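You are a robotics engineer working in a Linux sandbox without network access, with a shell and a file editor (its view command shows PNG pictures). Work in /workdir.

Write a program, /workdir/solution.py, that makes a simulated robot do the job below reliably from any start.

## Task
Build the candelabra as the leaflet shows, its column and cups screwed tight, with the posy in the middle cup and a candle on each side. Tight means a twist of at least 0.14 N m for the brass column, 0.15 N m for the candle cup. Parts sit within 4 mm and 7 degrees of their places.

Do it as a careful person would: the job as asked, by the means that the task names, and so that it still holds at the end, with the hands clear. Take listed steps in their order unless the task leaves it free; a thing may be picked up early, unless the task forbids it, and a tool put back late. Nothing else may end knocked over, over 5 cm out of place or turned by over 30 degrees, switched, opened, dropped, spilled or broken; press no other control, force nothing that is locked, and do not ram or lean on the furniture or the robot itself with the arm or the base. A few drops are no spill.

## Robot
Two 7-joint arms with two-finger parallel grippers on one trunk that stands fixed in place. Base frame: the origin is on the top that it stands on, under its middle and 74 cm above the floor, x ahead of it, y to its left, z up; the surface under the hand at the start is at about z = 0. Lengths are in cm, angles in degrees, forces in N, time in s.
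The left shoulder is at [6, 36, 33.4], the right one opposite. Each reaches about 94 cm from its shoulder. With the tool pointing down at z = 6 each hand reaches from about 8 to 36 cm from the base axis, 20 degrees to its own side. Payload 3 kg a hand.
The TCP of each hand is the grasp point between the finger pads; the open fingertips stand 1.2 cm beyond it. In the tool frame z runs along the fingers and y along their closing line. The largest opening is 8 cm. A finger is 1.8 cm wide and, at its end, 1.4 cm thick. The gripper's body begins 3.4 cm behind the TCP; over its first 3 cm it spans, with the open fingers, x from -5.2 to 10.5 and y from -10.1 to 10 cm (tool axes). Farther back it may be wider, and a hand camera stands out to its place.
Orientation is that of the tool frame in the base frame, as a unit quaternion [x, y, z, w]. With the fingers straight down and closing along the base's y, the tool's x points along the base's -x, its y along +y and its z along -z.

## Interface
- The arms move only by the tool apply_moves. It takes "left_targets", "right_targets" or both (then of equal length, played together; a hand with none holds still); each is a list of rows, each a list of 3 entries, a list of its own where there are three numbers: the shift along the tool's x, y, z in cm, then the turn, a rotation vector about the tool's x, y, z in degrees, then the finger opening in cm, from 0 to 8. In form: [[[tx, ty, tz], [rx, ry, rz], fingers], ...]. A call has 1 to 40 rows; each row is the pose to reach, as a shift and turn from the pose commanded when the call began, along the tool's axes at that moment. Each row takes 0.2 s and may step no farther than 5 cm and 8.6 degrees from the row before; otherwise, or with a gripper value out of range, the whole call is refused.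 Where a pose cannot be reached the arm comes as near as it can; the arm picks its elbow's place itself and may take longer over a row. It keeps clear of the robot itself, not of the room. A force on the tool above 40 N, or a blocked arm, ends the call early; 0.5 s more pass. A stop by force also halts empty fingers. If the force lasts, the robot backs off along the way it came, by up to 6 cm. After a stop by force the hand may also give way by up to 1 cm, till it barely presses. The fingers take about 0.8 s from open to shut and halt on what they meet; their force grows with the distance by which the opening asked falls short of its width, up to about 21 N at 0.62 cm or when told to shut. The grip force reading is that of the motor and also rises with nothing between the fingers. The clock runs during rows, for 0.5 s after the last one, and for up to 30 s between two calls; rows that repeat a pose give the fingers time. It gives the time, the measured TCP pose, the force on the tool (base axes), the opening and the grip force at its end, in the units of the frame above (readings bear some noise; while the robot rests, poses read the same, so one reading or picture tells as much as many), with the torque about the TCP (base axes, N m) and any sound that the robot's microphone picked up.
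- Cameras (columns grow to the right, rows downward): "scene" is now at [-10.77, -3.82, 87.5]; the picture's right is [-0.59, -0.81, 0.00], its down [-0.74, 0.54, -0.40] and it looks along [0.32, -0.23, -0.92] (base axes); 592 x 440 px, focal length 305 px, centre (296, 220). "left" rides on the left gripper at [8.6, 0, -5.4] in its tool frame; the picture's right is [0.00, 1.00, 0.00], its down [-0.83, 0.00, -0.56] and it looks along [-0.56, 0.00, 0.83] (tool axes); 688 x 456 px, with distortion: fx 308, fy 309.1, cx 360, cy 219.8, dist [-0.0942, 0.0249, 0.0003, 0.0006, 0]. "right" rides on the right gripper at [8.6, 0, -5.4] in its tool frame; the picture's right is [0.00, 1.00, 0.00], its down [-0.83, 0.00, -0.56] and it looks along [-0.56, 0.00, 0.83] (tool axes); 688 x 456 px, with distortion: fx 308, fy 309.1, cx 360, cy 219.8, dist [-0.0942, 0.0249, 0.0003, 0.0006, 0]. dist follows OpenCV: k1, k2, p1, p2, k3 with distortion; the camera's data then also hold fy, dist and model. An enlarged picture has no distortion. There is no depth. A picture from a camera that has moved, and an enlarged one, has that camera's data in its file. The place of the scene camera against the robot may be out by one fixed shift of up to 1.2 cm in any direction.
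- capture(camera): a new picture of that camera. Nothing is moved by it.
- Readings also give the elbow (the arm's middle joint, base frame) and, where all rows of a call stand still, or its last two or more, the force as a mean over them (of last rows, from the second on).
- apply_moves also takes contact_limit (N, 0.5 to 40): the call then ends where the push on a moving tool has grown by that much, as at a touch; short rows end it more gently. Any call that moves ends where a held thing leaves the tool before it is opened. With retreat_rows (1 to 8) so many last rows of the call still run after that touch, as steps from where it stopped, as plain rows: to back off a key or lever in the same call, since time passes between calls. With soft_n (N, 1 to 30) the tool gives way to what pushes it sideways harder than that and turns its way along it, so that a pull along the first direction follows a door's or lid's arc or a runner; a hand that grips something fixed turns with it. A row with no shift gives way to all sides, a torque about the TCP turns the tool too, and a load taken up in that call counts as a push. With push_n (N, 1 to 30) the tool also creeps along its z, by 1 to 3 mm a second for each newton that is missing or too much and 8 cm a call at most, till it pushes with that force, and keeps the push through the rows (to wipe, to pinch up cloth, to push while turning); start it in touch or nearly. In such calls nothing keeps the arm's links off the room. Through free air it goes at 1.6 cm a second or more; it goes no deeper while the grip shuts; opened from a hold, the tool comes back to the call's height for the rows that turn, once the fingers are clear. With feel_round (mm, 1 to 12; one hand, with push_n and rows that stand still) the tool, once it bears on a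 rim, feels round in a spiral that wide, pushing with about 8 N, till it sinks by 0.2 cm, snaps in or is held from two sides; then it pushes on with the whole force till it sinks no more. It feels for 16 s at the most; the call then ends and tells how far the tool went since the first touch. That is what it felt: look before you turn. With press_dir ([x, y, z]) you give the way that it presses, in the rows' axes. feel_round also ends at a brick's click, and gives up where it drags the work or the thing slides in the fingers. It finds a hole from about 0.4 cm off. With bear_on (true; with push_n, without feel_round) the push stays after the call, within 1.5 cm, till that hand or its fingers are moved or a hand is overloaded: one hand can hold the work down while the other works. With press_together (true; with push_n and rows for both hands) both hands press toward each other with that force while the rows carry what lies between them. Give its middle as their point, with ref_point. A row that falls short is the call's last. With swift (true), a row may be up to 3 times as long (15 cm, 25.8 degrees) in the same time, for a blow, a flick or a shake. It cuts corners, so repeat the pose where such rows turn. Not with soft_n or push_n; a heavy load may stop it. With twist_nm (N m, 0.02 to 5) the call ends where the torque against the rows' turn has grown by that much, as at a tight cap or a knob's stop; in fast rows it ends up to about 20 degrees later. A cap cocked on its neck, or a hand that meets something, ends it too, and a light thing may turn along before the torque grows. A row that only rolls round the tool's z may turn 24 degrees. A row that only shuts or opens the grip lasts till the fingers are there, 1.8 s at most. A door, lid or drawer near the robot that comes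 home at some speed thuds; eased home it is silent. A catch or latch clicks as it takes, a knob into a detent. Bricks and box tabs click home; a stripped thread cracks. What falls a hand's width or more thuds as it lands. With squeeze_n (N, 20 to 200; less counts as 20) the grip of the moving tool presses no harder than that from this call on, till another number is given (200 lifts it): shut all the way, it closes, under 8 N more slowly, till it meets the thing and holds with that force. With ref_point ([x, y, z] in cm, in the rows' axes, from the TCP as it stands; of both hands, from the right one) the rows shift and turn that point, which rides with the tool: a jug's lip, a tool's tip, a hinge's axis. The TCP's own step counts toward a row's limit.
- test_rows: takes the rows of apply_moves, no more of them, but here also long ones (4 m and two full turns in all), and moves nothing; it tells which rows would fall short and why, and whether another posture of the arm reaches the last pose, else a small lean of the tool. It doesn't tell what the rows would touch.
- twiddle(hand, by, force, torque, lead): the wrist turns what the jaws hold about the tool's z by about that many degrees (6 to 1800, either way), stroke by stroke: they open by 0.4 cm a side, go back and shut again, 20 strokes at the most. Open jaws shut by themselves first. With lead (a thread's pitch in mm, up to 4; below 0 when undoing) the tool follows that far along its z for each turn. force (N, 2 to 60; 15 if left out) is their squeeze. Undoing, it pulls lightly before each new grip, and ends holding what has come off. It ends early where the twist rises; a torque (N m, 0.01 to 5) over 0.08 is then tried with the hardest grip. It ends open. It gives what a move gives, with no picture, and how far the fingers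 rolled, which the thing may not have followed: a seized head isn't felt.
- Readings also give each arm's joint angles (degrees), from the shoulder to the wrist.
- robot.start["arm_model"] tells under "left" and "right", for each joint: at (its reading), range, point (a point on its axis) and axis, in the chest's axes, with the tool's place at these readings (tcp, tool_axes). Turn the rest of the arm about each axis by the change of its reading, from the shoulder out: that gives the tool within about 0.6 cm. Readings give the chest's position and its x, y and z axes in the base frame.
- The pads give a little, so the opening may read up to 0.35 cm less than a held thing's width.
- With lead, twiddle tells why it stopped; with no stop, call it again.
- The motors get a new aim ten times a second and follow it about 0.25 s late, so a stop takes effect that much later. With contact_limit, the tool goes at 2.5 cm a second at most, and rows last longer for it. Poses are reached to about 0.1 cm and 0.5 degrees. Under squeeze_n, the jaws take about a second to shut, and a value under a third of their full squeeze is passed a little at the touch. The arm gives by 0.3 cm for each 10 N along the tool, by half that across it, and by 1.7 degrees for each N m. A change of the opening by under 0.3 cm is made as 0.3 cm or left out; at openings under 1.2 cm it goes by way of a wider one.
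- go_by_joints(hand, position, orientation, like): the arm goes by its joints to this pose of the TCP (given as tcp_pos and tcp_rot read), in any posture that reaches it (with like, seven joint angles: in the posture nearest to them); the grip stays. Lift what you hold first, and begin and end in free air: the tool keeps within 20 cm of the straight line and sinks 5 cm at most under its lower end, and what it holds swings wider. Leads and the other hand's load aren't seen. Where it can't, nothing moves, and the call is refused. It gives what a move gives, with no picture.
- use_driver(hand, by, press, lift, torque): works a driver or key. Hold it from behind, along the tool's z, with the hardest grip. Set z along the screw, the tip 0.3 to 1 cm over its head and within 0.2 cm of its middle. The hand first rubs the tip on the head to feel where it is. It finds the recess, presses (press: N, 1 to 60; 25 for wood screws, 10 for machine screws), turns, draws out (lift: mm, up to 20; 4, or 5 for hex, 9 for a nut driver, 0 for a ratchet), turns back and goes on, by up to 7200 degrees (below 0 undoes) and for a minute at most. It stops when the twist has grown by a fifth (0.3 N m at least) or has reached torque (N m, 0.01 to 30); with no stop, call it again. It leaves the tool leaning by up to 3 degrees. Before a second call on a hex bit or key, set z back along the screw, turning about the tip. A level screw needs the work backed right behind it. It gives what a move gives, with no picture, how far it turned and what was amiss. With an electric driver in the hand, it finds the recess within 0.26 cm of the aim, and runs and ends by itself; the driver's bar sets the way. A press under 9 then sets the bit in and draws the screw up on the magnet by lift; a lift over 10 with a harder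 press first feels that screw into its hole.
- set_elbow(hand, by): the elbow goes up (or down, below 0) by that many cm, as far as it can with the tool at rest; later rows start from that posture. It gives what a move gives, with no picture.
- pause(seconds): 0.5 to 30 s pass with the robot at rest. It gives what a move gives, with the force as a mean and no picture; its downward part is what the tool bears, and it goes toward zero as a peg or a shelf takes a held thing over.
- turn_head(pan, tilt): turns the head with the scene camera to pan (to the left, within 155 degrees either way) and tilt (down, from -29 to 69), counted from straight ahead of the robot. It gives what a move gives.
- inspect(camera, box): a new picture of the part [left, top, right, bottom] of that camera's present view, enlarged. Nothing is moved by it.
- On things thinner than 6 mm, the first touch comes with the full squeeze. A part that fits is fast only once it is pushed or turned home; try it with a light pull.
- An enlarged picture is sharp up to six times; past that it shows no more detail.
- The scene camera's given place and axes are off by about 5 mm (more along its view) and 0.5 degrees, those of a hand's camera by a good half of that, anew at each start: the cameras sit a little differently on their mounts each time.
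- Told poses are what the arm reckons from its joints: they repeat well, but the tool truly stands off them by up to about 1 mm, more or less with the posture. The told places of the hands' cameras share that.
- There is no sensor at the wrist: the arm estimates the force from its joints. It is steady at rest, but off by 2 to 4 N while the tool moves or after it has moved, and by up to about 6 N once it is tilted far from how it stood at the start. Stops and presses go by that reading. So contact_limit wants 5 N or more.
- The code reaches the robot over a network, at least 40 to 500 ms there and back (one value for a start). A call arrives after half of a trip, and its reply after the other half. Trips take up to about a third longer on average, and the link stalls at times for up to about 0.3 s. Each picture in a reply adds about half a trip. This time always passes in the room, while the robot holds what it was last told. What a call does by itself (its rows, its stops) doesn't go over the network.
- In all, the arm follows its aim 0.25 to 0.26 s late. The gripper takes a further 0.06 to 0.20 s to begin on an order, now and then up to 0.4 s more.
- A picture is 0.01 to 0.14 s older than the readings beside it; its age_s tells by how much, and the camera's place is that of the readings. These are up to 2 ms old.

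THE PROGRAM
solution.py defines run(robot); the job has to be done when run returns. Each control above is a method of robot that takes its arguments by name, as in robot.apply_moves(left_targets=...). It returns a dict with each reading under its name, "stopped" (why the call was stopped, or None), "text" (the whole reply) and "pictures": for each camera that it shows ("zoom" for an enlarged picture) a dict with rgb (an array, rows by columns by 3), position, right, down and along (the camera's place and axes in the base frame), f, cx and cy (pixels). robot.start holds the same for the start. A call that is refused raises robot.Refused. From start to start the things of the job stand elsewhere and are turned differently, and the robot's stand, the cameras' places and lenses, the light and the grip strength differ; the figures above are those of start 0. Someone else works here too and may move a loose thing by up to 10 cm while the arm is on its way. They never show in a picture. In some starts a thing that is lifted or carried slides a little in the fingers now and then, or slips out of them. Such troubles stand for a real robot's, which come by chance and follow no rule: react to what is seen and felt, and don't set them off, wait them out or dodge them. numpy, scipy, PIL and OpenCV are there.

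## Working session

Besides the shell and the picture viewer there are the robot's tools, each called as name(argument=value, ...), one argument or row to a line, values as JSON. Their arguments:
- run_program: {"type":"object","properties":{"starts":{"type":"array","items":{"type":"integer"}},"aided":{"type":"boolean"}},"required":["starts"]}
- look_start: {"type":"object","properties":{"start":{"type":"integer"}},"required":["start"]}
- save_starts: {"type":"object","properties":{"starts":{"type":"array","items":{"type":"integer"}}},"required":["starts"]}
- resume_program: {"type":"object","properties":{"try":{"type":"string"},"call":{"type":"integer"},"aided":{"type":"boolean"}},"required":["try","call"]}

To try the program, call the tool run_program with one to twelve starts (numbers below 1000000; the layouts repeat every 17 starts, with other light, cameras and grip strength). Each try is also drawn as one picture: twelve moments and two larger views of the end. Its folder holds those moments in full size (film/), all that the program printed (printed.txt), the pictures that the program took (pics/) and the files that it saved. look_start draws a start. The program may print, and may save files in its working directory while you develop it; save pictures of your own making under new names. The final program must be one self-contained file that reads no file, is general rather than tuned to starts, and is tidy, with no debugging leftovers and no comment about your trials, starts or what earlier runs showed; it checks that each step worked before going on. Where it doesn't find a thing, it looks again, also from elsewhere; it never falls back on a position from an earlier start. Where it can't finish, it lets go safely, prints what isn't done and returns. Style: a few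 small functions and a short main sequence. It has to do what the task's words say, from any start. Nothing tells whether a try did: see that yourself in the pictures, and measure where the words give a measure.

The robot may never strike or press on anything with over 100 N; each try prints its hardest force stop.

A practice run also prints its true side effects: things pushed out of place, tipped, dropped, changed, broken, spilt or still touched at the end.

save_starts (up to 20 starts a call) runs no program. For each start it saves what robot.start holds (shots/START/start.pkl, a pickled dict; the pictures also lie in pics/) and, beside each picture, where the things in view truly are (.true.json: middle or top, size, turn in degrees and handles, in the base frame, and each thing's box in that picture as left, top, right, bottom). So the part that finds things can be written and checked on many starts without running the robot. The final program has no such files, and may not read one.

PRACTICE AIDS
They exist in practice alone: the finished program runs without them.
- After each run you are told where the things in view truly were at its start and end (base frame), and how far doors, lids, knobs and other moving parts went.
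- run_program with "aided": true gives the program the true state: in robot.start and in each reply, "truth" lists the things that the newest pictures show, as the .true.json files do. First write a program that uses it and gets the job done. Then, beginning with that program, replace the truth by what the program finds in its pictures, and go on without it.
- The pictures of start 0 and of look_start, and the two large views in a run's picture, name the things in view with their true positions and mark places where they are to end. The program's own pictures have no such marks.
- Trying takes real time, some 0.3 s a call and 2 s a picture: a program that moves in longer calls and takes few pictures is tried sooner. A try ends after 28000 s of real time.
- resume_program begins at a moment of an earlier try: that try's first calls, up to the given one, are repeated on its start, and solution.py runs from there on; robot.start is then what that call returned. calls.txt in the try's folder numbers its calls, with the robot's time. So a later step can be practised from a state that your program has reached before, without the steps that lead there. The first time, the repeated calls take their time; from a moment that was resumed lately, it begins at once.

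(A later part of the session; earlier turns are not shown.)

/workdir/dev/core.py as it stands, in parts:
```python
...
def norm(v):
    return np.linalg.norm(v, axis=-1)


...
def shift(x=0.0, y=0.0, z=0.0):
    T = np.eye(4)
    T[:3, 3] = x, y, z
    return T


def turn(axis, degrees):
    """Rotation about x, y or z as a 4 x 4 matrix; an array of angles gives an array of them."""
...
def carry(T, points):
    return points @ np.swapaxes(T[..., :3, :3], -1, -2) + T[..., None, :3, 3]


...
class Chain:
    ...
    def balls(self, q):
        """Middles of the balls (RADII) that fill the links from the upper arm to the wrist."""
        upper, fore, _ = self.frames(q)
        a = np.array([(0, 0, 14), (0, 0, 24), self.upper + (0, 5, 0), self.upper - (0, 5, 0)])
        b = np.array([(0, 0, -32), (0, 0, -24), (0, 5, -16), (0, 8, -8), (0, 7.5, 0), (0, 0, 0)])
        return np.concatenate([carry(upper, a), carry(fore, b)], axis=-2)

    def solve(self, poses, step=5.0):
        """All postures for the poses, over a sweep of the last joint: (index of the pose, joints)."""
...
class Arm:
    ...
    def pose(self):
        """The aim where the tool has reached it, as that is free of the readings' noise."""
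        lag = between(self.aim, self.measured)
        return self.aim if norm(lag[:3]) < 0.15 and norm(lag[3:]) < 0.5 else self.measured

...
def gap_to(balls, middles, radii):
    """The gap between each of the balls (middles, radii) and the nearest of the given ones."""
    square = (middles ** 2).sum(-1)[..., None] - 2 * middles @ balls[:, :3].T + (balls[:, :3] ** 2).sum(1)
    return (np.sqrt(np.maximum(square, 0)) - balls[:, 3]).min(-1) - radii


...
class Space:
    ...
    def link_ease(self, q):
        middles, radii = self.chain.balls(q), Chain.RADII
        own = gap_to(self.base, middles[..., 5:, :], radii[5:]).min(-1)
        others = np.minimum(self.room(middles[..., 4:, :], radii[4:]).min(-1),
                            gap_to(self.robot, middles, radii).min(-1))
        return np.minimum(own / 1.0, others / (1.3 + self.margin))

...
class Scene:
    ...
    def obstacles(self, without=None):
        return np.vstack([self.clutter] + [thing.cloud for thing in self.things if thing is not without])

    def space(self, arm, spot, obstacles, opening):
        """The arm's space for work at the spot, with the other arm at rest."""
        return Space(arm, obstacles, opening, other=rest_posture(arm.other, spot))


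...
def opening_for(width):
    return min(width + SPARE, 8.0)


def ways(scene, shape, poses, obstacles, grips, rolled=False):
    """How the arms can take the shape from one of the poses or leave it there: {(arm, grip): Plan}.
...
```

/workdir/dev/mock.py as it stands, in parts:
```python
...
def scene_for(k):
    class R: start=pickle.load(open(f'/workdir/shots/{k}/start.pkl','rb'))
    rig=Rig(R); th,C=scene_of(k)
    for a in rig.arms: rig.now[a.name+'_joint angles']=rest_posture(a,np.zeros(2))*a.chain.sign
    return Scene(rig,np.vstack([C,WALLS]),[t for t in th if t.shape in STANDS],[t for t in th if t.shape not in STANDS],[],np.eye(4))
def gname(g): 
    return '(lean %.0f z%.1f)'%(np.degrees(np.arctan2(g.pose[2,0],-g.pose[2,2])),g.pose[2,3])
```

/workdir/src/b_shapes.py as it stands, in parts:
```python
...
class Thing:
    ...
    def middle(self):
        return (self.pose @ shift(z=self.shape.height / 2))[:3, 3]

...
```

```bash
cd /workdir && cat src/f_plan.py src/g_look.py src/h_find.py
```

```text
# ---------------------------------------------------------------- planning

MAST = np.array([(0, 0, 1, 4.8), (0, 0, 5, 4.6)] + [(x, y, 10.5, 1.8) for x in (-2, 1, 4, 6.3) for y in (-1.3, 1.3)]
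                + [(-0.4, 0, z, 2.2) for z in range(13, 80, 2)] + [(-6, 0, 88, 11)], float)


def base_balls(arm):
    """Balls that fill the arm's base, with the berth that the robot keeps from it."""
    return np.array([(0, 0, 2, 10.2), (0, 0, 6, 10.2), (0, 0, 11, 9.9), (-8, -3, 2, 8.0), (-8, 3, 2, 8.0),
                     (0, 0, 19, 7.0), (0, 0, 26, 7.2), (0, 0, 33.4, 9.0)]) + np.r_[arm.chain.shoulder[:2], 0, 0]


def arm_balls(arm, q):
    """Balls that fill the arm and its hand in the posture q."""
    hand = hand_balls(arm.gap)
    shoulder = carry(shift(*arm.chain.shoulder) @ turn('z', q[0]), np.array([(0, -6.5, 0), (0, 6.5, 0)]))
    return np.vstack([np.column_stack([arm.chain.balls(q), Chain.RADII + 1]), base_balls(arm),
                      np.column_stack([shoulder, [8.0, 8.0]]),
                      np.column_stack([carry(arm.chain.frames(q)[2], hand[:, :3]), hand[:, 3]])])


def rest_posture(arm, spot):
    """A high posture in which the arm, with its wide shoulder, is out of the way of work at the spot."""
    away = spot[:2] - arm.chain.shoulder[:2]
    swung = 90 if norm(away) > 34 else (arm.side * bearing(away) + 20) % 180 - 20
    return np.array([arm.side * min(swung, 140), -38, 0, 135, 0, 92, -45.0])


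def gap_to(balls, middles, radii):
    """The gap between each of the balls (middles, radii) and the nearest of the given ones."""
    square = (middles ** 2).sum(-1)[..., None] - 2 * middles @ balls[:, :3].T + (balls[:, :3] ** 2).sum(1)
    return (np.sqrt(np.maximum(square, 0)) - balls[:, 3]).min(-1) - radii


def least(costs, groups, count):
    """The indices of the so many least costs in each group."""
    order = np.lexsort([costs, groups])
    return order[np.arange(len(order)) - np.searchsorted(groups[order], groups[order]) < count]


@dataclass(eq=False)
class Plan:
    cost: float
    option: int
    poses: np.ndarray
    joints: np.ndarray


class Space:
    """What one arm has to keep clear of. Ease is clearance in units of the least that each piece needs."""

    def __init__(self, arm, obstacles, opening=None, load=None, margin=0.0, other=None):
        self.arm, self.chain = arm, arm.chain
        self.tree = cKDTree(obstacles, balanced_tree=False, compact_nodes=True)
        self.balls = hand_balls(arm.opening if opening is None else opening)
        self.need = np.interp(-self.balls[:, 2], [1, 3, 6, 15], [0.12, 0.3, 0.45, 1.0]) + margin
        if load is not None:
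            load = thinned(load, 1.2)
            self.balls = np.vstack([self.balls, np.column_stack([load, np.full(len(load), 0.3)])])
            self.need = np.r_[self.need, np.full(len(load), 0.2 + margin)]
        self.robot = np.vstack([MAST, arm_balls(arm.other, arm.other.joints if other is None else other)])
        self.base, self.margin = base_balls(arm) - (0, 0, 0, 0.7), margin

    def room(self, middles, radii):
        nearest = self.tree.query(middles, eps=0.02, distance_upper_bound=12)[0]
        return np.minimum(nearest, middles[..., 2]) - radii

    def hand_ease(self, poses):
        middles, radii = carry(poses, self.balls[:, :3]), self.balls[:, 3]
        body = gap_to(np.vstack([self.robot, self.base]), middles, radii) / (1.0 + self.margin)
        return np.minimum(self.room(middles, radii) / self.need, body).min(-1)

    def link_ease(self, q):
        middles, radii = self.chain.balls(q), Chain.RADII
        own = gap_to(self.base, middles[..., 5:, :], radii[5:]).min(-1)
        others = np.minimum(self.room(middles[..., 4:, :], radii[4:]).min(-1),
                            gap_to(self.robot, middles, radii).min(-1))
        return np.minimum(own / 1.0, others / (1.3 + self.margin))

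    def ease(self, q):
        return np.minimum(self.hand_ease(self.chain.frames(q)[2]), self.link_ease(q))

    def strain(self, q):
        """How awkward postures are: near their limits, stretched, with the wrist turned over or the elbow low."""
        near = (np.array([1, 1, 1, 1, 1, 1, 0.7]) * 6 / (self.chain.slack(q) + 2)).sum(1)
        elbow = self.chain.balls(q)[:, 2:4, 2].mean(1)
        return near + 2 * ramp(-q[:, 3], -55, -30) + 2 * ramp(-q[:, 5], -5, 20) + 2 * ramp(-elbow, -58, -20)

    def plans(self, options, costs=0.0, groups=None):
        """For each group of options the best that can be done. An option is a row of tool poses joined by straight
        moves, the tightest one first. Gives {group: Plan}."""
        groups = np.zeros(len(options), int) if groups is None else groups
        ease = self.hand_ease(options[:, 0])
        ease[ease >= 1] = self.hand_ease(options[ease >= 1]).min(1)
        costs = costs + 2.5 / np.clip(ease, 0.5, 8)
        clear = np.flatnonzero(ease >= 1)
        index, q = self.chain.solve(options[clear, 0], 8.0)
        if not len(q):
            return {}
        index = clear[index]
        cost = costs[index] + self.strain(q) + 0.001 * abs(q - self.arm.joints).sum(1)
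        cost += 3.0 / np.clip(self.link_ease(q), 0.05, 5)
        best = least(cost, index, 4)
        best = best[least(cost[best], groups[index[best]], max(16, 200 // (groups.max() + 1)))]
        index, cost, path, good = index[best], cost[best], [q[best]], np.ones(len(best), bool)
        for step in range(1, options.shape[1]):
            q, miss = self.chain.follow(path[-1], options[index, step])
            good &= (miss < 0.1) & (abs(q - path[-1]).max(1) < 60)
            cost += 0.7 * self.strain(q) / (options.shape[1] - 1)
            path.append(q)
        path = np.stack(path, 1)
        good &= self.link_ease(path).min(1) >= 1
        return {groups[index[k]]: Plan(cost[k], index[k], options[index[k]], path[k])
                for k in np.argsort(-cost) if good[k]}

    def raised(self, q, by):
        for _ in range(3):
            q = self.chain.follow(q[None], (shift(z=by / 3) @ self.chain.frames(q)[2])[None])[0][0]
        return q

    def route(self, start, goal):
        """Postures from start to goal between which the joints can go straight."""
        ends = np.minimum(self.ease(np.array([start, goal])) - 0.03, 1.0)

        def clear(way):
            legs = [np.linspace(a, b, 2 + int(abs(b - a).max() / 3)) for a, b in zip(way, way[1:])]
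            q = np.vstack(legs)
            tool = self.chain.frames(q)[2][:, :3, 3]
            need = np.minimum(ends[0] + norm(tool - tool[0]) / 15, ends[1] + norm(tool - tool[-1]) / 15).clip(None, 1)
            return (self.ease(q[::4]) >= need[::4]).all() and (self.ease(q) >= need).all()

        starts, goals = ([[q]] + [[q, self.raised(q, by)] for by in (8, 16, 26)] for q in (start, goal))
        pairs = sorted(itertools.product(range(4), repeat=2), key=sum)
        for i, j in pairs:
            if clear(starts[i] + goals[j][::-1]):
                return starts[i] + goals[j][::-1]
        random = np.random.default_rng(0)
        for attempt in range(400):
            i, j = pairs[random.integers(len(pairs))]
            via = (starts[i][-1] + goals[j][-1]) / 2 + random.normal(0, 12 + attempt / 12, 7)
            way = starts[i] + [via.clip(self.chain.low + 4, self.chain.high - 4)] + goals[j][::-1]
            if clear(way):
                return way
        raise Failed('no clear way for the arm')

    def hop(self, goal):
        """Go straight by the joints, in pieces short enough for the arm to keep to the posture asked."""
        start = self.arm.joints
        count = math.ceil((abs(goal - start) / [45, 35, 45, 45, 50, 50, 85]).max())
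        for q in np.linspace(start, goal, count + 1)[1:]:
            try:
                stop = self.arm.swing(q)
            except Failed:
                trace('refused', self.arm.joints.round(), q.round(), self.chain.frames(q)[2][:3, 3].round(1))
                stop = self.arm.through(self.chain.frames(np.linspace(self.arm.joints, q, 40))[2][1:])
            if stop:
                raise Failed(f'stopped on the way: {stop}')

    def go(self, goal):
        """Bring the arm to the posture along a clear route."""
        for q in self.route(self.arm.joints, goal)[1:]:
            self.hop(q)


# ---------------------------------------------------------------- finding things

def lattice(*axes):
    return np.stack(np.meshgrid(*axes, indexing='ij'), -1).reshape(-1, len(axes))


HEADINGS = np.arange(0, 360, 15.0)
WALLS = np.vstack([lattice([68.0], np.arange(-90, 90, 2), np.arange(20, 90, 2)),
                   lattice(np.arange(-30, 70, 2), [-88.0, 88.0], np.arange(0, 90, 2))])
UNSEEN = np.vstack([lattice(np.arange(-20, 70, 2), np.arange(-90, 90, 2), [28.0]), WALLS])
LOOKOUTS = [(56, 18, 20), (33, 4, 0), (14, 15, 0), (37, 36, 0), (18, 60, 0)]  # x, y, tilt toward the robot


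def hide_robot(picture, rig, arm):
    """Mark the pixels in which the arms and the mast may show."""
    own = np.column_stack([arm.chain.balls(arm.joints), Chain.RADII])
    balls = np.vstack([MAST, own, arm_balls(arm.other, arm.other.joints)[:10]]
                      + [base_balls(a) - (0, 0, 0, 1.5) for a in rig.arms])
    rows, columns = picture.covered.shape
    rays = unit(picture.ray(lattice(np.arange(0, rows, 4), np.arange(0, columns, 4))[:, ::-1] + 1.5))
    middles = balls[:, :3] - picture.pose[:3, 3]
    along = rays @ middles.T
    hit = ((along > balls[:, 3]) & ((middles ** 2).sum(1) - along ** 2 < balls[:, 3] ** 2)).any(1)
    picture.covered |= np.kron(hit.reshape(-(-rows // 4), -1), np.ones((4, 4), np.uint8))[:rows, :columns]


def rest(arm, obstacles, spot=np.zeros(2)):
    q = rest_posture(arm, spot)
    if abs(q - arm.joints).max() > 22:
        Space(arm, obstacles, margin=1.5).go(q)


def overview(rig, height):
    """Pictures straight down on the whole work top from both hands."""
    pictures = []
    for arm in rig.arms:
        rest(arm.other, UNSEEN)
        for x, y, tilt in LOOKOUTS:
            space = Space(arm, UNSEEN, margin=1.0)
            poses = shift(x, arm.side * y, height) @ turn('y', tilt) @ tool_down(HEADINGS, 30) @ shift(*-MOUNT[:3, 3])
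            plans = space.plans(poses[:, None], 1.5 * abs(np.sin(np.radians(HEADINGS))))
            if plans:
                space.go(plans[0].joints[0])
                pictures.append(arm.picture())
                hide_robot(pictures[-1], rig, arm)
                pictures[-1].truth = rig.now.get('truth')  # DEV
    return pictures


CELL = 0.4
FINE = (np.arange(-6, 54, CELL), np.arange(-76, 76, CELL), np.arange(CELL / 2, 13, CELL))
COARSE = (np.arange(-4, 70.0), np.arange(-86, 87.0), np.arange(0.5, 28))


def looks_through(pictures, maps, grid):
    """For each picture: its map at every cell of the grid, and whether it shows the cell."""
    cells = lattice(*grid).astype(np.float32).reshape(len(grid[0]), -1, 3)
    for picture, image in zip(pictures, maps):
        u = np.stack([picture.project(slab) for slab in cells]).astype(np.float32)
        size = [len(axis) for axis in grid]
        yield sample(image, u).reshape(*size, -1), picture.shows(u).reshape(size)


def colour_hulls(pictures):
    """For each colour: how far the pictures agree that a cell of the fine grid has it."""
    colours = ['brass', 'wax', 'tape', 'wood', 'flower']
    maps = (np.dstack([picture.likeness(colour) for colour in colours]) for picture in pictures)
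    total, count = 0, 0.01
    for values, shown in looks_through(pictures, maps, FINE):
        total, count = total + values * shown[..., None], count + shown.astype(np.float32)
    return {colour: (total[..., k] / np.maximum(count, 1.3)) ** 2 for k, colour in enumerate(colours)}


def cell_of(points):
    index = np.round((points - [axis[0] for axis in FINE]) / CELL).astype(int)
    return tuple(np.moveaxis(index.clip(0, [len(axis) - 1 for axis in FINE]), -1, 0))


def guesses(shape, rest, hulls, count):
    """The poses of one kind of rest that best match the hull of the shape's colour: (score, pose)."""
    random, hull, pose = np.random.default_rng(0), hulls[shape.colour], shape.rested(*rest)
    body = carry(pose, shape.cloud)
    box = random.uniform(body.min(0) - 1.2, body.max(0) + 1.2, (8000, 3))
    beside = cKDTree(body[:, :2]).query(box[:, :2])[0] > 0.45
    shell = box[beside & (cKDTree(body).query(box)[0] < 1.1) & (box[:, 2] > rest[1] + 0.2)]
    heart = body[np.argmin(norm(body - body.mean(0)))]
    strong = np.argwhere(hull[:, :, cell_of(heart)[2]] > 0.3)
    spots = np.column_stack([FINE[0][strong[:, 0]], FINE[1][strong[:, 1]], np.zeros(len(strong))])
    spots = thinned(spots, 0.8 if len(spots) > 4000 else CELL / 2)
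    upright = rest[0] % 180 == 0
    yaws = [0.0] if upright and shape.round else np.arange(0, 180 if upright else 360, 10 if shape.round else 4)
    turned = turn('z', yaws) @ shift(-heart[0], -heart[1])

    def mean(volume, points):
        points = random.permutation(points)[:100]
        return np.array([volume[cell_of(spots[:, None] + carry(T, points))].mean(1) for T in turned])

    score = mean(hull, body) - mean(hull, shell)
    if shape is POSY:
        score *= 1 + 0.7 * mean(hulls['tape'], carry(pose, shape.body))
    found = []
    while len(found) < count and score.size and score.max() > 0.25:
        i, k = np.unravel_index(np.argmax(score), score.shape)
        found.append((score[i, k], shift(*spots[k]) @ turned[i] @ pose))
        score[:, norm(spots - spots[k]) < max(2, np.ptp(body[:, 0]) / 3)] = 0
    return found


def colour_share(thing, pictures):
    """The share of the thing's outline, in the pictures, that is filled with its colour."""
    points = carry(thing.pose, thing.shape.body[::7])
    values = [lookup(picture.likeness(thing.shape.colour), u)[picture.shows(u)]
              for picture in pictures for u in [picture.project(points)]]
    return np.concatenate(values + [[0.0]]).mean()


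def unlikely(thing, rest, known):
    """A forfeit for a rest that doesn't agree with what lies under the thing, or that is rare."""
    under = [other.shape.height for other in known
             if other.shape in STANDS and norm(other.cloud[:, :2] - thing.middle[:2]).min() < 0.4]
    agrees = 0 < rest[1] <= under[0] + 0.85 if under else rest[1] == 0
    return 0.2 * (not agrees) + 0.08 * (rest[0] == 180) + 0.2 * (thing.shape is DISH and rest[1] == 0.8)


def candidates(shape, count, hulls, pictures, known):
    """Things of the shape that may be there, fitted to the pictures: (merit, thing)."""
    rough = [(score - unlikely(Thing(shape, pose), rest, known), pose)
             for rest in shape.rests for score, pose in guesses(shape, rest, hulls, count + 3)]
    for score, pose in sorted(rough, key=lambda guess: -guess[0])[:3 + 3 * count]:
        pose, quality = refine(shape, pose, pictures, [0.3, 0.3, 0.05, 0, 0, 3], reach=0.9)
        yield 0.7 * quality * colour_share(Thing(shape, pose), pictures) + 0.6 * score, Thing(shape, pose)


def find(wanted, hulls, pictures, known):
    """The wanted shapes, as far as they are seen clear of the known things."""
    fitted = [fit for shape in dict.fromkeys(wanted)
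              for fit in candidates(shape, wanted.count(shape), hulls, pictures, known)]
    found, wanted = [], list(wanted)
    for merit, thing in sorted(fitted, key=lambda fit: -fit[0]):
        thing.merit = merit  # DEV
        ALL.append(thing)  # DEV
        rivals = [other.cloud for other in known + found if other.shape.colour == thing.shape.colour]
        shared = rivals and np.mean(cKDTree(np.vstack(rivals)).query(thing.cloud[::5])[0] < 0.5) > 0.2
        if merit > 0.55 and thing.shape in wanted and not shared:
            found.append(thing)
            wanted.remove(thing.shape)
            hulls[thing.shape.colour][cell_of(thing.cloud)] = 0
    return found


def unexplained(picture, things):
    """The pixels that show neither the work top, the floor behind the robot, nor one of the things."""
    plain = picture.likeness('table')
    for thing in things:
        inside = cv2.dilate(picture.paint(thing.pieces), np.ones((7, 7))) > 0
        own = 1.0 if thing.shape is POSY else 1 - picture.likeness('flower')
        plain = np.maximum(plain, inside * own)
    behind = picture.on_level(lattice(*map(np.arange, plain.shape))[:, ::-1], 0)[:, 0] < -4
    return cv2.medianBlur(((plain < 0.4) & ~behind.reshape(plain.shape)).astype(np.uint8), 5).astype(np.float32)


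def clutter_in(pictures, things):
    """Points of whatever else stands on the top: the cells that no picture sees through."""
    free, views = False, 0
    for values, shown in looks_through(pictures, (unexplained(picture, things) for picture in pictures), COARSE):
        free, views = free | shown & (values[..., 0] < 0.5), views + shown
    cells = lattice(*COARSE)
    apart = cKDTree(np.vstack([thing.cloud for thing in things])).query(cells, distance_upper_bound=2)[0] > 1.2
    apart &= (norm(cells[:, :2] - [2, 0]) > 8) & (norm(abs(cells[:, :2]) - [6, 36]) > 13)
    solid = ~free & apart.reshape(free.shape) & (COARSE[2] < ceiling(~free[..., 0] & (views[..., 0] > 0))[..., None])
    solid[..., 0] &= ndimage.binary_opening(solid[..., 0] & (views[..., 0] > 0), np.ones((2, 2)))
    for level in range(1, solid.shape[2]):
        below = solid[..., level - 1]
        solid[..., level] &= (views[..., level] > 2) | below | ndimage.binary_dilation(below) & (views[..., level] > 0)
    solid = np.maximum.accumulate(solid[..., ::-1], axis=2)[..., ::-1]
    return cells[(solid & ~ndimage.binary_erosion(solid)).ravel()]


def ceiling(footprints):
    """How high things can be: only the wide leaflets are tall, and they lean back from their front edges."""
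    wide = ndimage.binary_opening(footprints, np.ones((15, 15)))
    front = ndimage.minimum_filter1d(np.where(wide.any(0), wide.argmax(0), 99), 7)
    behind = np.arange(len(wide))[:, None] - front
    return np.where(behind < -6, 19, 2 * behind + 1.5)


ALL = []  # DEV
```

```bash
cd /workdir && cat src/i_scene.py src/j_grips.py dev/mock.py dev/svs.py dev/sv.py dev/dtest.py /tmp/e.py solution.py build py
```

```text
# ---------------------------------------------------------------- the work top

LEVELS = {FOOT: 0.0, COLUMN: BOSS_Z, BRANCH: BOSS_Z + COLUMN.height - PEG}
LEVELS[DISH] = LEVELS[BRANCH] + SEAT_Z
LEVELS[CUP] = LEVELS[DISH] + 0.25
LEVELS[CANDLE] = LEVELS[POSY] = LEVELS[CUP] + CUP_FLOOR
LEFT, MIDDLE, RIGHT = -ARM_X, 0.0, ARM_X
STEPS = [(FOOT, MIDDLE), (COLUMN, MIDDLE), (BRANCH, MIDDLE), (DISH, MIDDLE), (DISH, LEFT), (DISH, RIGHT),
         (CUP, LEFT), (CUP, RIGHT), (CUP, MIDDLE), (POSY, MIDDLE), (CANDLE, LEFT), (CANDLE, RIGHT)]


@dataclass(eq=False)
class Scene:
    """What is known of the top. site: the candelabra's place, with x along the branch; built: its steps so far."""
    rig: Rig
    clutter: np.ndarray
    stands: list
    loose: list
    built: list
    site: np.ndarray

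    def place(self, step):
        return Thing(step[0], self.site @ shift(step[1], 0, LEVELS[step[0]]))

    @property
    def things(self):
        return self.stands + self.loose + [self.place(step) for step in self.built]

    def obstacles(self, without=None):
        return np.vstack([self.clutter] + [thing.cloud for thing in self.things if thing is not without])

    def space(self, arm, spot, obstacles, opening):
        """The arm's space for work at the spot, with the other arm at rest."""
        return Space(arm, obstacles, opening, other=rest_posture(arm.other, spot))


# ---------------------------------------------------------------- choosing grips and ways

@dataclass(eq=False)
class Grip:
    pose: np.ndarray  # of the tool, in the part's frame
    width: float
    cost: float
    fits: bool  # whether the part can be put in its place with it


def grips(z, width, leans, back=0.0, spin=0, cost=0.0, fits=True):
    """Grips across the part's axis at the height z, with the fingers leaning away from that axis."""
    return [Grip(turn('z', spin) @ shift(z=z) @ tool_down(0, lean) @ shift(z=-back), width, cost + abs(lean) / 90, fits)
            for lean in leans]


def both(*leans):
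    return [sign * lean for lean in leans for sign in (1, -1)]


GRIPS = {
    FOOT: grips(3.25, 3.0, [0, 10, -10]),
    COLUMN: grips(6.0, 2.6, [0]) + grips(5.9, 2.6, both(20, 45, 60, 75, 90, 110), fits=False)
    + [Grip(shift(z=3.5) @ turn('x', 90) @ tool_down(0), 7.0, 3.0, False)],
    BRANCH: grips(4.3, 1.8, [0, 15, -15]) + grips(5.95, 2.4, [0] + both(20, 50, 65, 80, 95), 0.5, 90, 1.0)
    + grips(2.5, 2.5, both(60, 75, 90, 105, 120), 0.2, 90, 1.0, False),
    DISH: grips(1.0, 5.2, [0] + both(15, 30)),
    CUP: grips(2.5, 2.9, [0]) + grips(2.3, 2.9, both(15, 30, 45, 60, 75, 90, 110), 0.2, fits=False),
    CANDLE: grips(9.6, 2.1, [0] + both(20, 40)) + grips(7.5, 2.1, both(60, 75, 90, 110), cost=0.5),
    POSY: grips(3.9, 2.1, both(65, 75, 85, 95), 0.5) + grips(3.0, 2.1, both(65, 80, 110), 0.5, cost=1.0, fits=False),
}
HOVER, RISE, SPARE, ROLLS = 6.0, 5.0, 1.7, np.array([-45, -22, 0, 22, 45])


def opening_for(width):
    return min(width + SPARE, 8.0)


def ways(scene, shape, poses, obstacles, grips, rolled=False):
    """How the arms can take the shape from one of the poses or leave it there: {(arm, grip): Plan}.

    A plan's poses: the grip, half drawn back, drawn back, lifted; if rolled, then the grip rolled by ROLLS.
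    """
    spins = turn('z', HEADINGS if shape.round else [0, 180])
    found = {}
    for arm, width in itertools.product(scene.rig.arms, sorted({grip.width for grip in grips})):
        some = [grip for grip in grips if grip.width == width]
        tools = np.array([poses[:, None] @ spins @ grip.pose for grip in some]).reshape(-1, 4, 4)
        path = [tools, tools @ shift(z=-HOVER / 2), tools @ shift(z=-HOVER), shift(z=RISE) @ tools]
        path += [tools @ turn('z', roll) for roll in np.r_[-22, ROLLS] if rolled]
        own = carry(poses[0], shape.cloud) if len(poses) == 1 else np.zeros((0, 3))
        space = scene.space(arm, poses[0, :3, 3], np.vstack([obstacles, own]), opening_for(width))
        askew = 4 * abs(tools[:, 2, 1])
        plans = space.plans(np.stack(path, 1), askew, np.arange(len(tools)) // (len(poses) * len(spins)))
        found.update({(arm, some[group]): plan for group, plan in plans.items()})
    return found


@dataclass(eq=False)
class Move:
    cost: float
    arm: Arm
    grip: Grip
    take: Plan
    leave: Plan


def cheapest(here, there):
    """The best move between two places, given the ways at each; or None."""
    moves = [Move(plan.cost + there[key].cost + key[1].cost, *key, plan, there[key])
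             for key, plan in here.items() if key in there]
    return min(moves, key=lambda move: move.cost, default=None)


def open_spots(obstacles, count):
    """Spots on the bare top with the most room round them."""
    spots = lattice(np.arange(10, 44, 1.5), np.arange(-66, 66, 1.5))
    low = cKDTree(obstacles[:, :2]).query(spots)[0]
    tall = cKDTree(obstacles[obstacles[:, 2] > 5, :2]).query(spots)[0]
    robot = np.minimum(norm(spots) - 6, norm(abs(spots) - [6, 36]) - 10)
    score = np.minimum(low, 8) + 0.5 * np.minimum(np.minimum(tall, robot), 14) - 0.03 * norm(spots - [26, 0])
    for _ in range(count):
        spot = spots[np.argmax(score)]
        score[norm(spots - spot) < 9] = -np.inf
        yield spot


def stations(shape, obstacles, upright):
    """Poses in which the shape can be put down for a new grip."""
    tilt = 0 if upright else max(rest[0] for rest in shape.rests if rest[0] < 100)
    tree = cKDTree(obstacles[:, :2])
    for spot in open_spots(obstacles, 4):
        for heading in [0] if upright else range(0, 360, 45):
            pose = shift(*spot) @ turn('z', heading) @ shape.rested(tilt)
            if tree.query(carry(pose, shape.cloud[::3])[:, :2])[0].min() > 1.2:
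                yield pose


def next_move(scene, thing, there):
    """The first move on the thing's way to its place, where the ways are given; and whether it is the last."""
    shape, obstacles = thing.shape, scene.obstacles(thing)
    here = ways(scene, shape, thing.pose[None], obstacles, GRIPS[shape])
    if cheapest(here, there):
        return cheapest(here, there), True
    stops = []
    for upright in [True] * (shape in (COLUMN, CUP, DISH)) + [False] * (shape not in (FOOT, DISH)) if here else []:
        stops += [ways(scene, shape, pose[None], obstacles, GRIPS[shape]) for pose in stations(shape, obstacles, upright)]
        firsts = [(cheapest(here, stop), stop) for stop in stops if cheapest(here, stop)]
        lasts = [(cheapest(stop, there), stop) for stop in stops if cheapest(stop, there)]
        chains = [[first, last] if a is b else [first, cheapest(a, b), last] for first, a in firsts for last, b in lasts]
        chains = [chain for chain in chains if all(chain)]
        if chains and (not upright or min(map(len, chains)) == 2):
            return min(chains, key=lambda chain: sum(move.cost + 5 for move in chain))[0], False
    raise Failed(f'no way to bring the {shape.name} to its place')
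from svs import *
import time,sys
def scene_for(k):
    class R: start=pickle.load(open(f'/workdir/shots/{k}/start.pkl','rb'))
    rig=Rig(R); th,C=scene_of(k)
    for a in rig.arms: rig.now[a.name+'_joint angles']=rest_posture(a,np.zeros(2))*a.chain.sign
    return Scene(rig,np.vstack([C,WALLS]),[t for t in th if t.shape in STANDS],[t for t in th if t.shape not in STANDS],[],np.eye(4))
def gname(g): 
    return '(lean %.0f z%.1f)'%(np.degrees(np.arctan2(g.pose[2,0],-g.pose[2,2])),g.pose[2,3])
from sv import *
PATHS={int(p.split('start')[1].split('/')[0])%17:p for p in sorted(glob.glob('/workdir/runs/02[5678]_start*/survey.pkl'))}
def truth_of(k):
    "all things of layout k, merged over the survey's pictures"
    out=[]
    for p in survey_of(PATHS[k]):
        for t in p.truth or []:
            if not any(t['name']==o['name'] and norm(np.subtract(t['centre'],o['centre']))<.5 for o in out): out.append(t)
    return out
def balanced(k):
    ps=survey_of(PATHS[k]) if k in PATHS else survey_of(k)
    for p in ps:
        T=p.pose@inv(MOUNT)
        u=p.project(carry(T,np.array([(0.9,s*y,z) for s in(-1,1) for y,z in zip(np.linspace(5.25,5.9,20),np.linspace(-.8,-3,20))])))
        p.red=p.red-np.median(lookup(p.red,u)); p.yellow=p.yellow-np.median(lookup(p.yellow,u))
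    return ps
NAMES={'candelabra foot':FOOT,'candelabra branch':BRANCH,'drip dish':DISH,'short dinner candle':CANDLE,'taped posy':POSY,'brass column':COLUMN,'candle cup':CUP}
SH={s.name:s for s in KIT+STANDS}
def scene_of(k):
    th,C=pickle.load(open(f'/workdir/dev/scene{k}.pkl','rb')); return [Thing(SH[n],P) for n,P in th],C
JET=cv2.applyColorMap(np.arange(256,dtype=np.uint8)[None],cv2.COLORMAP_JET)[0].tolist()
def topmap(things,C,sc=4,extra=()):
    im=np.zeros((80*sc,180*sc,3),np.uint8)
    for pts,r in [(C,sc//2)]+[(t.cloud,1) for t in things]:
        for p in pts[np.argsort(pts[:,2])]:
            c=JET[int(min(255,30+p[2]*8))]; u=(int((90-p[1])*sc),int((72-p[0])*sc))
            cv2.rectangle(im,(u[0]-r,u[1]-r),(u[0]+r-1,u[1]+r-1),c,-1)
    for x,y,r in [(0,0,4.6),(6,36,10),(6,-36,10)]+list(extra): cv2.circle(im,(int((90-y)*sc),int((72-x)*sc)),int(r*sc),(255,255,255),1)
    return im
from w1 import *
import glob,json
def survey_of(path):
    ds,model=pickle.load(open(path,'rb')); out=[]
    for d in ds:
        p=Picture.__new__(Picture); p.__dict__.update(d); rgb=p.rgb; p.rgb=rgb.astype(np.float32)
        log=np.log(cv2.GaussianBlur(p.rgb,(0,0),.6)+6); p.red,p.yellow=log[...,0]-log[...,1],log[...,1]-log[...,2]
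        out.append(p)
    return out
def sheet(ims,cols,name='/tmp/m.png',scale=1):
    ims=list(ims)+[np.zeros_like(ims[0])]*(-len(ims)%cols)
    im=np.vstack([np.hstack(ims[i:i+cols]) for i in range(0,len(ims),cols)])
    cv2.imwrite(name,cv2.resize(im,None,fx=scale,fy=scale,interpolation=cv2.INTER_AREA if scale<1 else cv2.INTER_NEAREST))
def bgr(p):
    im=p.rgb[...,::-1].astype(np.uint8).copy(); im[p.covered>0]//=2; return im
from svs import *
import time,sys
NM=dict(NAMES,**{'parts board':STANDS[0],'candle holder block':STANDS[1],'branch holder':STANDS[2]})
for k in map(int,sys.argv[1:]):
    ps=balanced(k); T=truth_of(k); t=time.time(); H=colour_hulls(ps); known=[]
    line=[]
    ALL.clear(); known=find(STANDS,H,ps,[])
    for s in STANDS+list(dict.fromkeys(KIT)):
        if s not in STANDS: known+=find([s]*KIT.count(s),H,ps,known)
        F=[t for t in known if t.shape is s]; AL=[t for t in ALL if t.shape is s]
        tr=[t for t in T if NM.get(t['name']) is s]
        def err(f):
            if not tr: return 0,0
            o=min(tr,key=lambda t:norm(f.middle-t['centre'])); return norm((f.middle-o['centre'])[:2 if s in STANDS else 3]),abs(angle(f.pose[:3,2],UP)-o['tilt'])
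        good=lambda f:err(f)[0]<.6 and err(f)[1]<15
        far=[f.merit for f in AL if err(f)[0]>2]; near=[f.merit for f in AL if err(f)[0]<2 and not good(f)]
        line.append(f"{s.name} "+','.join(f"{f.merit:.2f}"+('' if good(f) else '!!')+f"/{err(f)[0]:.2f}" for f in F)+(' MISSING' if len(F)<max(1,KIT.count(s)) else '')+f" [{max(near,default=0):.2f} {max(far,default=0):.2f}]")
    print(k,'%.0fs'%(time.time()-t),' '.join(line))
    C=clutter_in(ps,known); pickle.dump(([(t.shape.name,t.pose) for t in known],C),open(f'/workdir/dev/scene{k}.pkl','wb'))
from mock import *
for k in map(int,sys.argv[1:]):
    sc=scene_for(k); out=[]; t=time.time()
    for th in sc.loose:
        W=ways(sc,th.shape,th.pose[None],sc.obstacles(th),GRIPS[th.shape])
        fit=[p.cost for (a,g),p in W.items() if g.fits]
        out.append(f"{th.shape.name}:{len(W)}/{min([p.cost for p in W.values()],default=0):.1f}"+('' if fit else '*')+('' if W else ' NONE %s'%th.middle))
    print(k,'%.0fs'%(time.time()-t),*out)
import sys; sys.path.insert(0,'/workdir/dev')
from w1 import *
def run(robot):
    rig=Rig(robot)
    for a in rig.arms: a.line(shift(z=max(42-a.aim[2,3],1))@a.aim)
    qs=[a.calibrate() for a in rig.arms]
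    order=sorted(rig.arms,key=lambda a:-a.side*a.aim[1,3])
    for a in order: rest(a,UNSEEN)
    pics=overview(rig,50)
    for p in pics: p.rgb=p.rgb.astype(np.uint8); p.red=p.yellow=None
    pickle.dump(([p.__dict__ for p in pics],robot.start['arm_model']),open('survey.pkl','wb'))
    print(np.round(qs,2),len(pics))
#!/bin/bash
cd /workdir; cat src/*.py > dev/core.py
#!/bin/bash
cd /workdir; PYTHONPATH=$PYTHONPATH:/workdir/dev:/workdir exec python3 "$@"
```

View /workdir/start0/pics/000_scene.png

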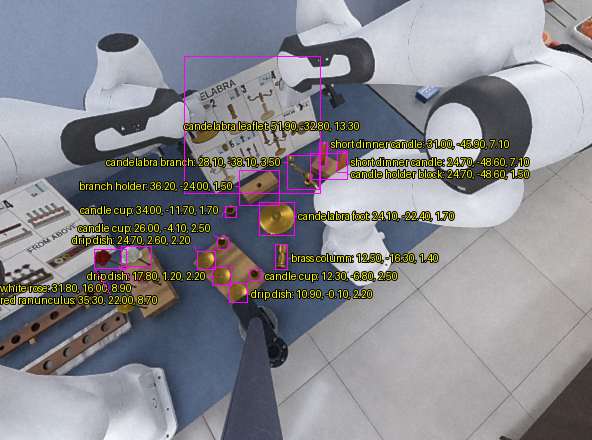

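```bash
cd /workdir && cat > dev/why.py <<'EOF'
from mock import *
def why(sc,th,top=3):
    shape=th.shape; obs=sc.obstacles(th)
    lab=np.concatenate([['clutter']*len(sc.clutter)]+[[t.shape.name]*len(t.cloud) for t in sc.things if t is not th]+[['own']*len(th.cloud)])
    allp=np.vstack([obs,th.cloud])
    spins = turn('z', HEADINGS if shape.round else [0, 180])
    for arm in sc.rig.arms:
        out=[]
        for g in GRIPS[shape]:
            tools=th.pose@spins@g.pose
            sp=sc.space(arm,th.pose[:3,3],allp,opening_for(g.width))
            path=np.stack([tools, tools @ shift(z=-HOVER / 2), tools @ shift(z=-HOVER), shift(z=RISE) @ tools],1)
            m=carry(path,sp.balls[:,:3]); r=sp.balls[:,3]
            room=sp.room(m,r); body=gap_to(np.vstack([sp.robot,sp.base]),m,r)
            e=np.minimum(room/sp.need,body)
            idx,q=arm.chain.solve(tools,8.0)
            le=sp.link_ease(q) if len(q) else []
            for i in range(len(tools)):
                s,b=np.unravel_index(np.argmin(e[i]),e[i].shape)
                if body[i,s,b]<room[i,s,b]/sp.need[b]:
                    B=np.vstack([sp.robot,sp.base]); j=np.argmin(norm(B[:,:3]-m[i,s,b])-B[:,3]); what='robot%s'%B[j].round(0)
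                else:
                    d,j=sp.tree.query(m[i,s,b]); what='table' if m[i,s,b,2]<d else lab[j]+str(allp[j].round(1))
                l=max([le[k] for k in np.flatnonzero(idx==i)],default=-9)
                out.append((min(e[i].min(),l),e[i].min(),l,gname(g),i,s,sp.balls[b].round(1),round(float(min(room[i,s,b],body[i,s,b])),2),what,tools[i,:3,2].round(2)))
        out.sort(key=lambda o:-o[0])
        for o in out[:top]: print('  ',arm.name,'hand %.2f link %.2f'%o[1:3],*o[3:])
if __name__=='__main__':
    for a in sys.argv[1:]:
        k,n=a.split(':'); sc=scene_for(int(k))
        for th in sc.loose:
            if n in th.shape.name and not ways(sc,th.shape,th.pose[None],sc.obstacles(th),GRIPS[th.shape]):
                print(k,th.shape.name,th.middle.round(1),th.pose[:3,2].round(2)); why(sc,th,2)
EOF
./build; ./py dev/why.py 0:dish 8:dish 11:dish 14:dish 0:col 4:col 7:col 9:col 14:col 4:cup 9:cup 2:posy 3:posy 4:posy 6:posy 7:posy 10:posy
```

```text
0 dish [10.8 -0.1  2.1] [0. 0. 1.]
   left hand 0.28 link 10.58 (lean -30 z1.0) 3 0 [-4.1 -1.  -5.4  1.6] 0.28 robot[ 6. -1. 10.  2.] [-0.35 -0.35 -0.87]
   left hand 0.21 link 9.38 (lean -30 z1.0) 21 0 [-4.1  1.  -5.4  1.6] 0.21 robot[ 6. -1. 10.  2.] [-0.35  0.35 -0.87]
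   right hand 0.28 link 7.47 (lean -30 z1.0) 3 0 [-4.1 -1.  -5.4  1.6] 0.28 robot[ 6. -1. 10.  2.] [-0.35 -0.35 -0.87]
   right hand 0.21 link 8.39 (lean -30 z1.0) 21 0 [-4.1  1.  -5.4  1.6] 0.21 robot[ 6. -1. 10.  2.] [-0.35  0.35 -0.87]
8 dish [22.8 35.8  2.1] [0. 0. 1.]
   left hand 1.33 link 8.66 (lean 30 z1.0) 8 0 [ 0.  -8.2 -5.7  2.3] 1.33 robot[ 6. 36.  6. 10.] [-0.25  0.43 -0.87]
   left hand 1.33 link 8.58 (lean -30 z1.0) 20 0 [ 0.   8.2 -5.7  2.3] 1.33 robot[ 6. 36.  6. 10.] [-0.25  0.43 -0.87]
   right hand 0.63 link 8.23 (lean 30 z1.0) 8 0 [ 0.  -8.2 -5.7  2.3] 0.63 robot[ 6. 36.  6. 10.] [-0.25  0.43 -0.87]
   right hand 0.63 link 7.80 (lean -30 z1.0) 20 0 [ 0.   8.2 -5.7  2.3] 0.63 robot[ 6. 36.  6. 10.] [-0.25  0.43 -0.87]
11 dish [21.6 37.   2.2] [0. 0. 1.]
   left hand -0.34 link 8.68 (lean 30 z1.0) 8 0 [ 0.  -8.2 -5.7  2.3] -0.34 robot[ 6. 36.  6. 10.] [-0.25  0.43 -0.87]
   left hand -0.83 link 7.60 (lean 0 z1.0) 1 0 [ 0.  -8.2 -5.7  2.3] -0.36 clutter[21.  46.   8.5] [ 0. -0. -1.]
   right hand -0.83 link 0.95 (lean 0 z1.0) 1 0 [ 0.  -8.2 -5.7  2.3] -0.36 clutter[21.  46.   8.5] [ 0. -0. -1.]
   right hand -1.04 link 6.96 (lean 30 z1.0) 8 0 [ 0.  -8.2 -5.7  2.3] -1.04 robot[ 6. 36.  6. 10.] [-0.25  0.43 -0.87]
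14 dish [36.1 35.5  2.2] [0. 0. 1.]
   left hand 0.76 link 5.21 (lean 30 z1.0) 10 0 [ 0.   4.1 -5.7  2.3] 0.33 clutter[38.  38.   7.5] [-0.43  0.25 -0.87]
   left hand 0.75 link 6.01 (lean -30 z1.0) 20 0 [-4.1 -1.  -5.4  1.6] 0.32 clutter[38.  38.   9.5] [-0.25  0.43 -0.87]
   right hand 0.76 link 11.74 (lean 30 z1.0) 10 0 [ 0.   4.1 -5.7  2.3] 0.33 clutter[38.  38.   7.5] [-0.43  0.25 -0.87]
   right hand 0.75 link 10.58 (lean -30 z1.0) 20 0 [-4.1 -1.  -5.4  1.6] 0.32 clutter[38.  38.   9.5] [-0.25  0.43 -0.87]
0 column [ 12.4 -16.4   1.4] [ 0.76 -0.65 -0.03]
   left hand 0.81 link 7.99 (lean 0 z3.5) 11 0 [-0.3 -4.7  0.4  0.7] 0.1 table [-0.19 -0.17 -0.97]
   left hand 0.60 link 7.41 (lean 110 z5.9) 18 0 [ 0.   8.2 -5.7  2.3] 0.6 robot[  6. -36.   6.  10.] [ 0.23 -0.2  -0.95]
   right hand 1.30 link 3.80 (lean 110 z5.9) 18 0 [ 0.   8.2 -5.7  2.3] 1.3 robot[  6. -36.   6.  10.] [ 0.23 -0.2  -0.95]
   right hand 0.81 link 7.93 (lean 0 z3.5) 11 0 [-0.3 -4.7  0.4  0.7] 0.1 table [-0.19 -0.17 -0.97]
4 column [ 27.3 -48.1   1.4] [ 0.99 -0.16 -0.03]
   left hand -1.14 link 1.71 (lean 0 z3.5) 9 0 [-4.1 -1.  -5.4  1.6] -0.48 branch[ 30.3 -41.3   1.6] [-0.14 -0.69 -0.71]
   left hand -2.98 link 0.01 (lean 0 z3.5) 8 0 [ 0.  -8.2 -5.7  2.3] -1.3 branch holder[ 36.4 -44.7   3. ] [-0.16 -0.85 -0.5 ]
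   right hand 0.82 link 13.59 (lean 0 z3.5) 11 0 [-0.3 -4.7  0.4  0.7] 0.1 table [-0.08 -0.25 -0.97]
   right hand 0.55 link 12.72 (lean 0 z3.5) 10 0 [-0.3 -4.7  0.4  0.7] 0.07 table [-0.11 -0.49 -0.87]
7 column [11.3 -2.5  1.4] [ 0.33 -0.94 -0.03]
   left hand -0.35 link 7.76 (lean 0 z3.5) 9 0 [ 0.  -8.2 -5.7  2.3] -0.15 candle[ 16.8 -10.9   5.2] [-0.68 -0.21 -0.71]
   left hand -0.99 link 7.31 (lean -90 z5.9) 6 1 [ 8.9 -0.7 -6.6  2.2] -0.99 robot[ 6.  1. 10.  2.] [-0.01  0.03 -1.  ]
   right hand -0.35 link 7.88 (lean 0 z3.5) 9 0 [ 0.  -8.2 -5.7  2.3] -0.15 candle[ 16.8 -10.9   5.2] [-0.68 -0.21 -0.71]
   right hand -0.99 link 4.83 (lean -90 z5.9) 6 1 [ 8.9 -0.7 -6.6  2.2] -0.99 robot[ 6.  1. 10.  2.] [-0.01  0.03 -1.  ]
9 column [7.7 0.4 1.4] [ 0.17 -0.99 -0.03]
   left hand -1.67 link 5.14 (lean 60 z5.9) 18 0 [-4.1  1.  -7.7  1.6] -1.67 robot[ 6. -1. 10.  2.] [-0.09  0.52 -0.85]
   left hand -1.91 link 3.60 (lean -45 z5.9) 6 0 [ 8.9 -0.7 -6.6  2.2] -1.91 robot[ 6. -1. 10.  2.] [-0.12  0.72 -0.68]
   right hand -1.67 link 3.25 (lean 60 z5.9) 18 0 [-4.1  1.  -7.7  1.6] -1.67 robot[ 6. -1. 10.  2.] [-0.09  0.52 -0.85]
   right hand -1.92 link 6.20 (lean -75 z5.9) 6 0 [ 5.5  0.  -8.2  1.5] -1.92 robot[ 6.  1. 10.  2.] [-0.05  0.29 -0.96]
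14 column [ 1.5 23.2  1.4] [-0.87  0.5  -0.03]
   left hand -0.96 link 7.36 (lean 0 z3.5) 9 0 [ 0.3 -4.7  0.4  0.7] -0.96 robot[-2. 33.  2.  7.] [ 0.37  0.6  -0.71]
   left hand -2.38 link 3.65 (lean 0 z3.5) 10 0 [ 8.9 -0.7 -6.6  2.2] -2.38 robot[ 6. 36. 11.  9.] [ 0.27  0.42 -0.87]
   right hand -1.66 link 8.03 (lean 0 z3.5) 9 0 [ 0.3 -4.7  0.4  0.7] -1.66 robot[-2. 33.  2.  8.] [ 0.37  0.6  -0.71]
   right hand -2.53 link 6.96 (lean 0 z3.5) 8 0 [-4.1 -1.  -5.4  1.6] -1.06 table [ 0.44  0.74 -0.5 ]
4 cup [  5.4 -23.    1.7] [0. 0. 1.]
   left hand 0.83 link 6.07 (lean -30 z2.5) 6 0 [-4.1  1.  -5.4  1.6] 0.83 robot[  6. -36.   6.  10.] [-0.   -0.5  -0.87]
   left hand 0.68 link 5.88 (lean -30 z2.5) 7 0 [-4.1 -1.  -5.4  1.6] 0.68 robot[  6. -36.   6.  10.] [ 0.13 -0.48 -0.87]
   right hand 1.30 link 1.80 (lean -30 z2.5) 5 0 [-4.1  1.  -5.4  1.6] 1.3 robot[  6. -36.   6.  10.] [-0.13 -0.48 -0.87]
   right hand 1.10 link 3.59 (lean -30 z2.5) 4 0 [-0.3  3.   0.4  0.7] 0.87 robot[  6. -36.   2.  10.] [-0.25 -0.43 -0.87]
9 cup [15.6 23.2  1.4] [-0.98 -0.18  0.  ]
   left hand -1.18 link 11.37 (lean -110 z2.2) 6 0 [ 0.  -8.2 -5.7  2.3] -1.18 robot[ 6. 36.  6. 10.] [-0.34 -0.06 -0.94]
   left hand -1.18 link 11.46 (lean 110 z2.2) 18 0 [ 0.   8.2 -5.7  2.3] -1.18 robot[ 6. 36.  6. 10.] [-0.34 -0.06 -0.94]
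   right hand -1.88 link 4.84 (lean 90 z2.3) 17 0 [-0.3 -3.   0.4  0.7] -0.23 table [-0.05  0.25 -0.97]
   right hand -1.88 link 5.22 (lean -90 z2.3) 5 0 [0.3 3.  0.4 0.7] -0.23 table [-0.05  0.25 -0.97]
2 posy [  8.8 -18.2   2.3] [0.96 0.17 0.21]
   left hand 0.49 link 8.41 (lean 65 z4.1) 16 2 [ 0.  -7.6 -8.3  2.7] 0.49 robot[ 6. -1. 10.  2.] [-0.17 -0.49 -0.86]
   left hand 0.49 link 8.12 (lean -65 z4.1) 4 2 [ 0.   7.6 -8.3  2.7] 0.49 robot[ 6. -1. 10.  2.] [-0.17 -0.49 -0.86]
   right hand 0.78 link 5.38 (lean 65 z4.1) 17 0 [ 0.   8.2 -5.7  2.3] 0.78 robot[  6. -36.  11.   9.] [-0.19 -0.27 -0.94]
   right hand 0.78 link 5.66 (lean -65 z4.1) 5 0 [ 0.  -8.2 -5.7  2.3] 0.78 robot[  6. -36.  11.   9.] [-0.19 -0.27 -0.94]
3 posy [  4.  -19.7   2.3] [-0.98  0.01  0.21]
   left hand 0.11 link 7.95 (lean 95 z3.9) 20 0 [ 0.  -8.2 -5.7  2.3] 0.11 robot[  6. -36.  11.  10.] [-0.27 -0.49 -0.83]
   left hand 0.11 link 7.67 (lean -95 z3.9) 8 0 [ 0.   8.2 -5.7  2.3] 0.11 robot[  6. -36.  11.  10.] [-0.27 -0.49 -0.83]
   right hand 0.37 link 5.50 (lean 95 z3.9) 20 2 [ 0.   7.6 -8.3  2.7] 0.37 robot[ 6. -1. 10.  2.] [-0.27 -0.49 -0.83]
   right hand 0.37 link 6.07 (lean -95 z3.9) 8 2 [ 0.  -7.6 -8.3  2.7] 0.37 robot[ 6. -1. 10.  2.] [-0.27 -0.49 -0.83]
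4 posy [  7.3 -50.3   2.3] [ 0.85 -0.48  0.21]
   left hand -4.98 link -4.27 (lean 65 z3.2) 15 2 [-4.1 -1.  -5.4  1.6] -4.98 robot[  6. -36.  11.  10.] [-0.56 -0.42 -0.71]
   left hand -6.38 link -4.70 (lean 75 z4.0) 15 2 [-4.1 -1.  -7.7  1.6] -6.38 robot[  6. -36.  11.  10.] [-0.43 -0.54 -0.72]
   right hand -0.44 link 2.76 (lean -65 z4.1) 8 0 [ 0.   8.2 -5.7  2.3] -0.44 robot[  6. -36.  11.   9.] [ 0.    0.52 -0.86]
   right hand -0.44 link 8.36 (lean 65 z4.1) 20 0 [ 0.  -8.2 -5.7  2.3] -0.44 robot[  6. -36.  11.   9.] [ 0.    0.52 -0.86]
6 posy [ 18.3 -12.2   2.3] [-0.75  0.63  0.21]
   left hand 0.33 link 11.94 (lean 75 z4.0) 20 0 [ 0.3 -2.6  0.4  0.7] 0.04 candle block[ 17.2 -14.9   3. ] [-0.25 -0.42 -0.87]
   left hand 0.33 link 11.71 (lean -75 z4.0) 8 0 [-0.3  2.6  0.4  0.7] 0.04 candle block[ 17.2 -14.9   3. ] [-0.25 -0.42 -0.87]
   right hand 0.33 link 9.54 (lean 75 z4.0) 20 0 [ 0.3 -2.6  0.4  0.7] 0.04 candle block[ 17.2 -14.9   3. ] [-0.25 -0.42 -0.87]
   right hand 0.33 link 11.88 (lean -75 z4.0) 8 0 [-0.3  2.6  0.4  0.7] 0.04 candle block[ 17.2 -14.9   3. ] [-0.25 -0.42 -0.87]
7 posy [  5.8 -13.1   4.7] [0. 0. 1.]
   left hand 0.11 link 6.34 (lean 65 z4.1) 1 0 [ 0.  -8.2 -5.7  2.3] 0.11 robot[0. 0. 5. 5.] [ 0.88  0.23 -0.42]
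   left hand -0.32 link 7.52 (lean 75 z4.0) 1 0 [-4.1 -1.  -5.4  1.6] -0.14 table [ 0.93  0.25 -0.26]
   right hand 0.11 link 6.15 (lean 65 z4.1) 1 0 [ 0.  -8.2 -5.7  2.3] 0.11 robot[0. 0. 5. 5.] [ 0.88  0.23 -0.42]
   right hand -0.28 link 5.78 (lean 65 z4.1) 2 0 [-0.3  2.6  0.4  0.7] -0.03 candle block[  7.  -15.4   3. ] [ 0.78  0.45 -0.42]
10 posy [8.9 4.8 2.3] [ 0.96 -0.17  0.21]
   left hand -1.51 link 9.31 (lean 65 z4.1) 18 0 [ 0.   7.6 -8.3  2.7] -1.51 robot[ 6. -1. 10.  2.] [-0.22  0.04 -0.97]
   left hand -1.51 link 9.29 (lean -65 z4.1) 6 0 [ 0.  -7.6 -8.3  2.7] -1.51 robot[ 6. -1. 10.  2.] [-0.22  0.04 -0.97]
   right hand -1.51 link 7.92 (lean 65 z4.1) 18 0 [ 0.   7.6 -8.3  2.7] -1.51 robot[ 6. -1. 10.  2.] [-0.22  0.04 -0.97]
   right hand -1.51 link 7.56 (lean -65 z4.1) 6 0 [ 0.  -7.6 -8.3  2.7] -1.51 robot[ 6. -1. 10.  2.] [-0.22  0.04 -0.97]
```

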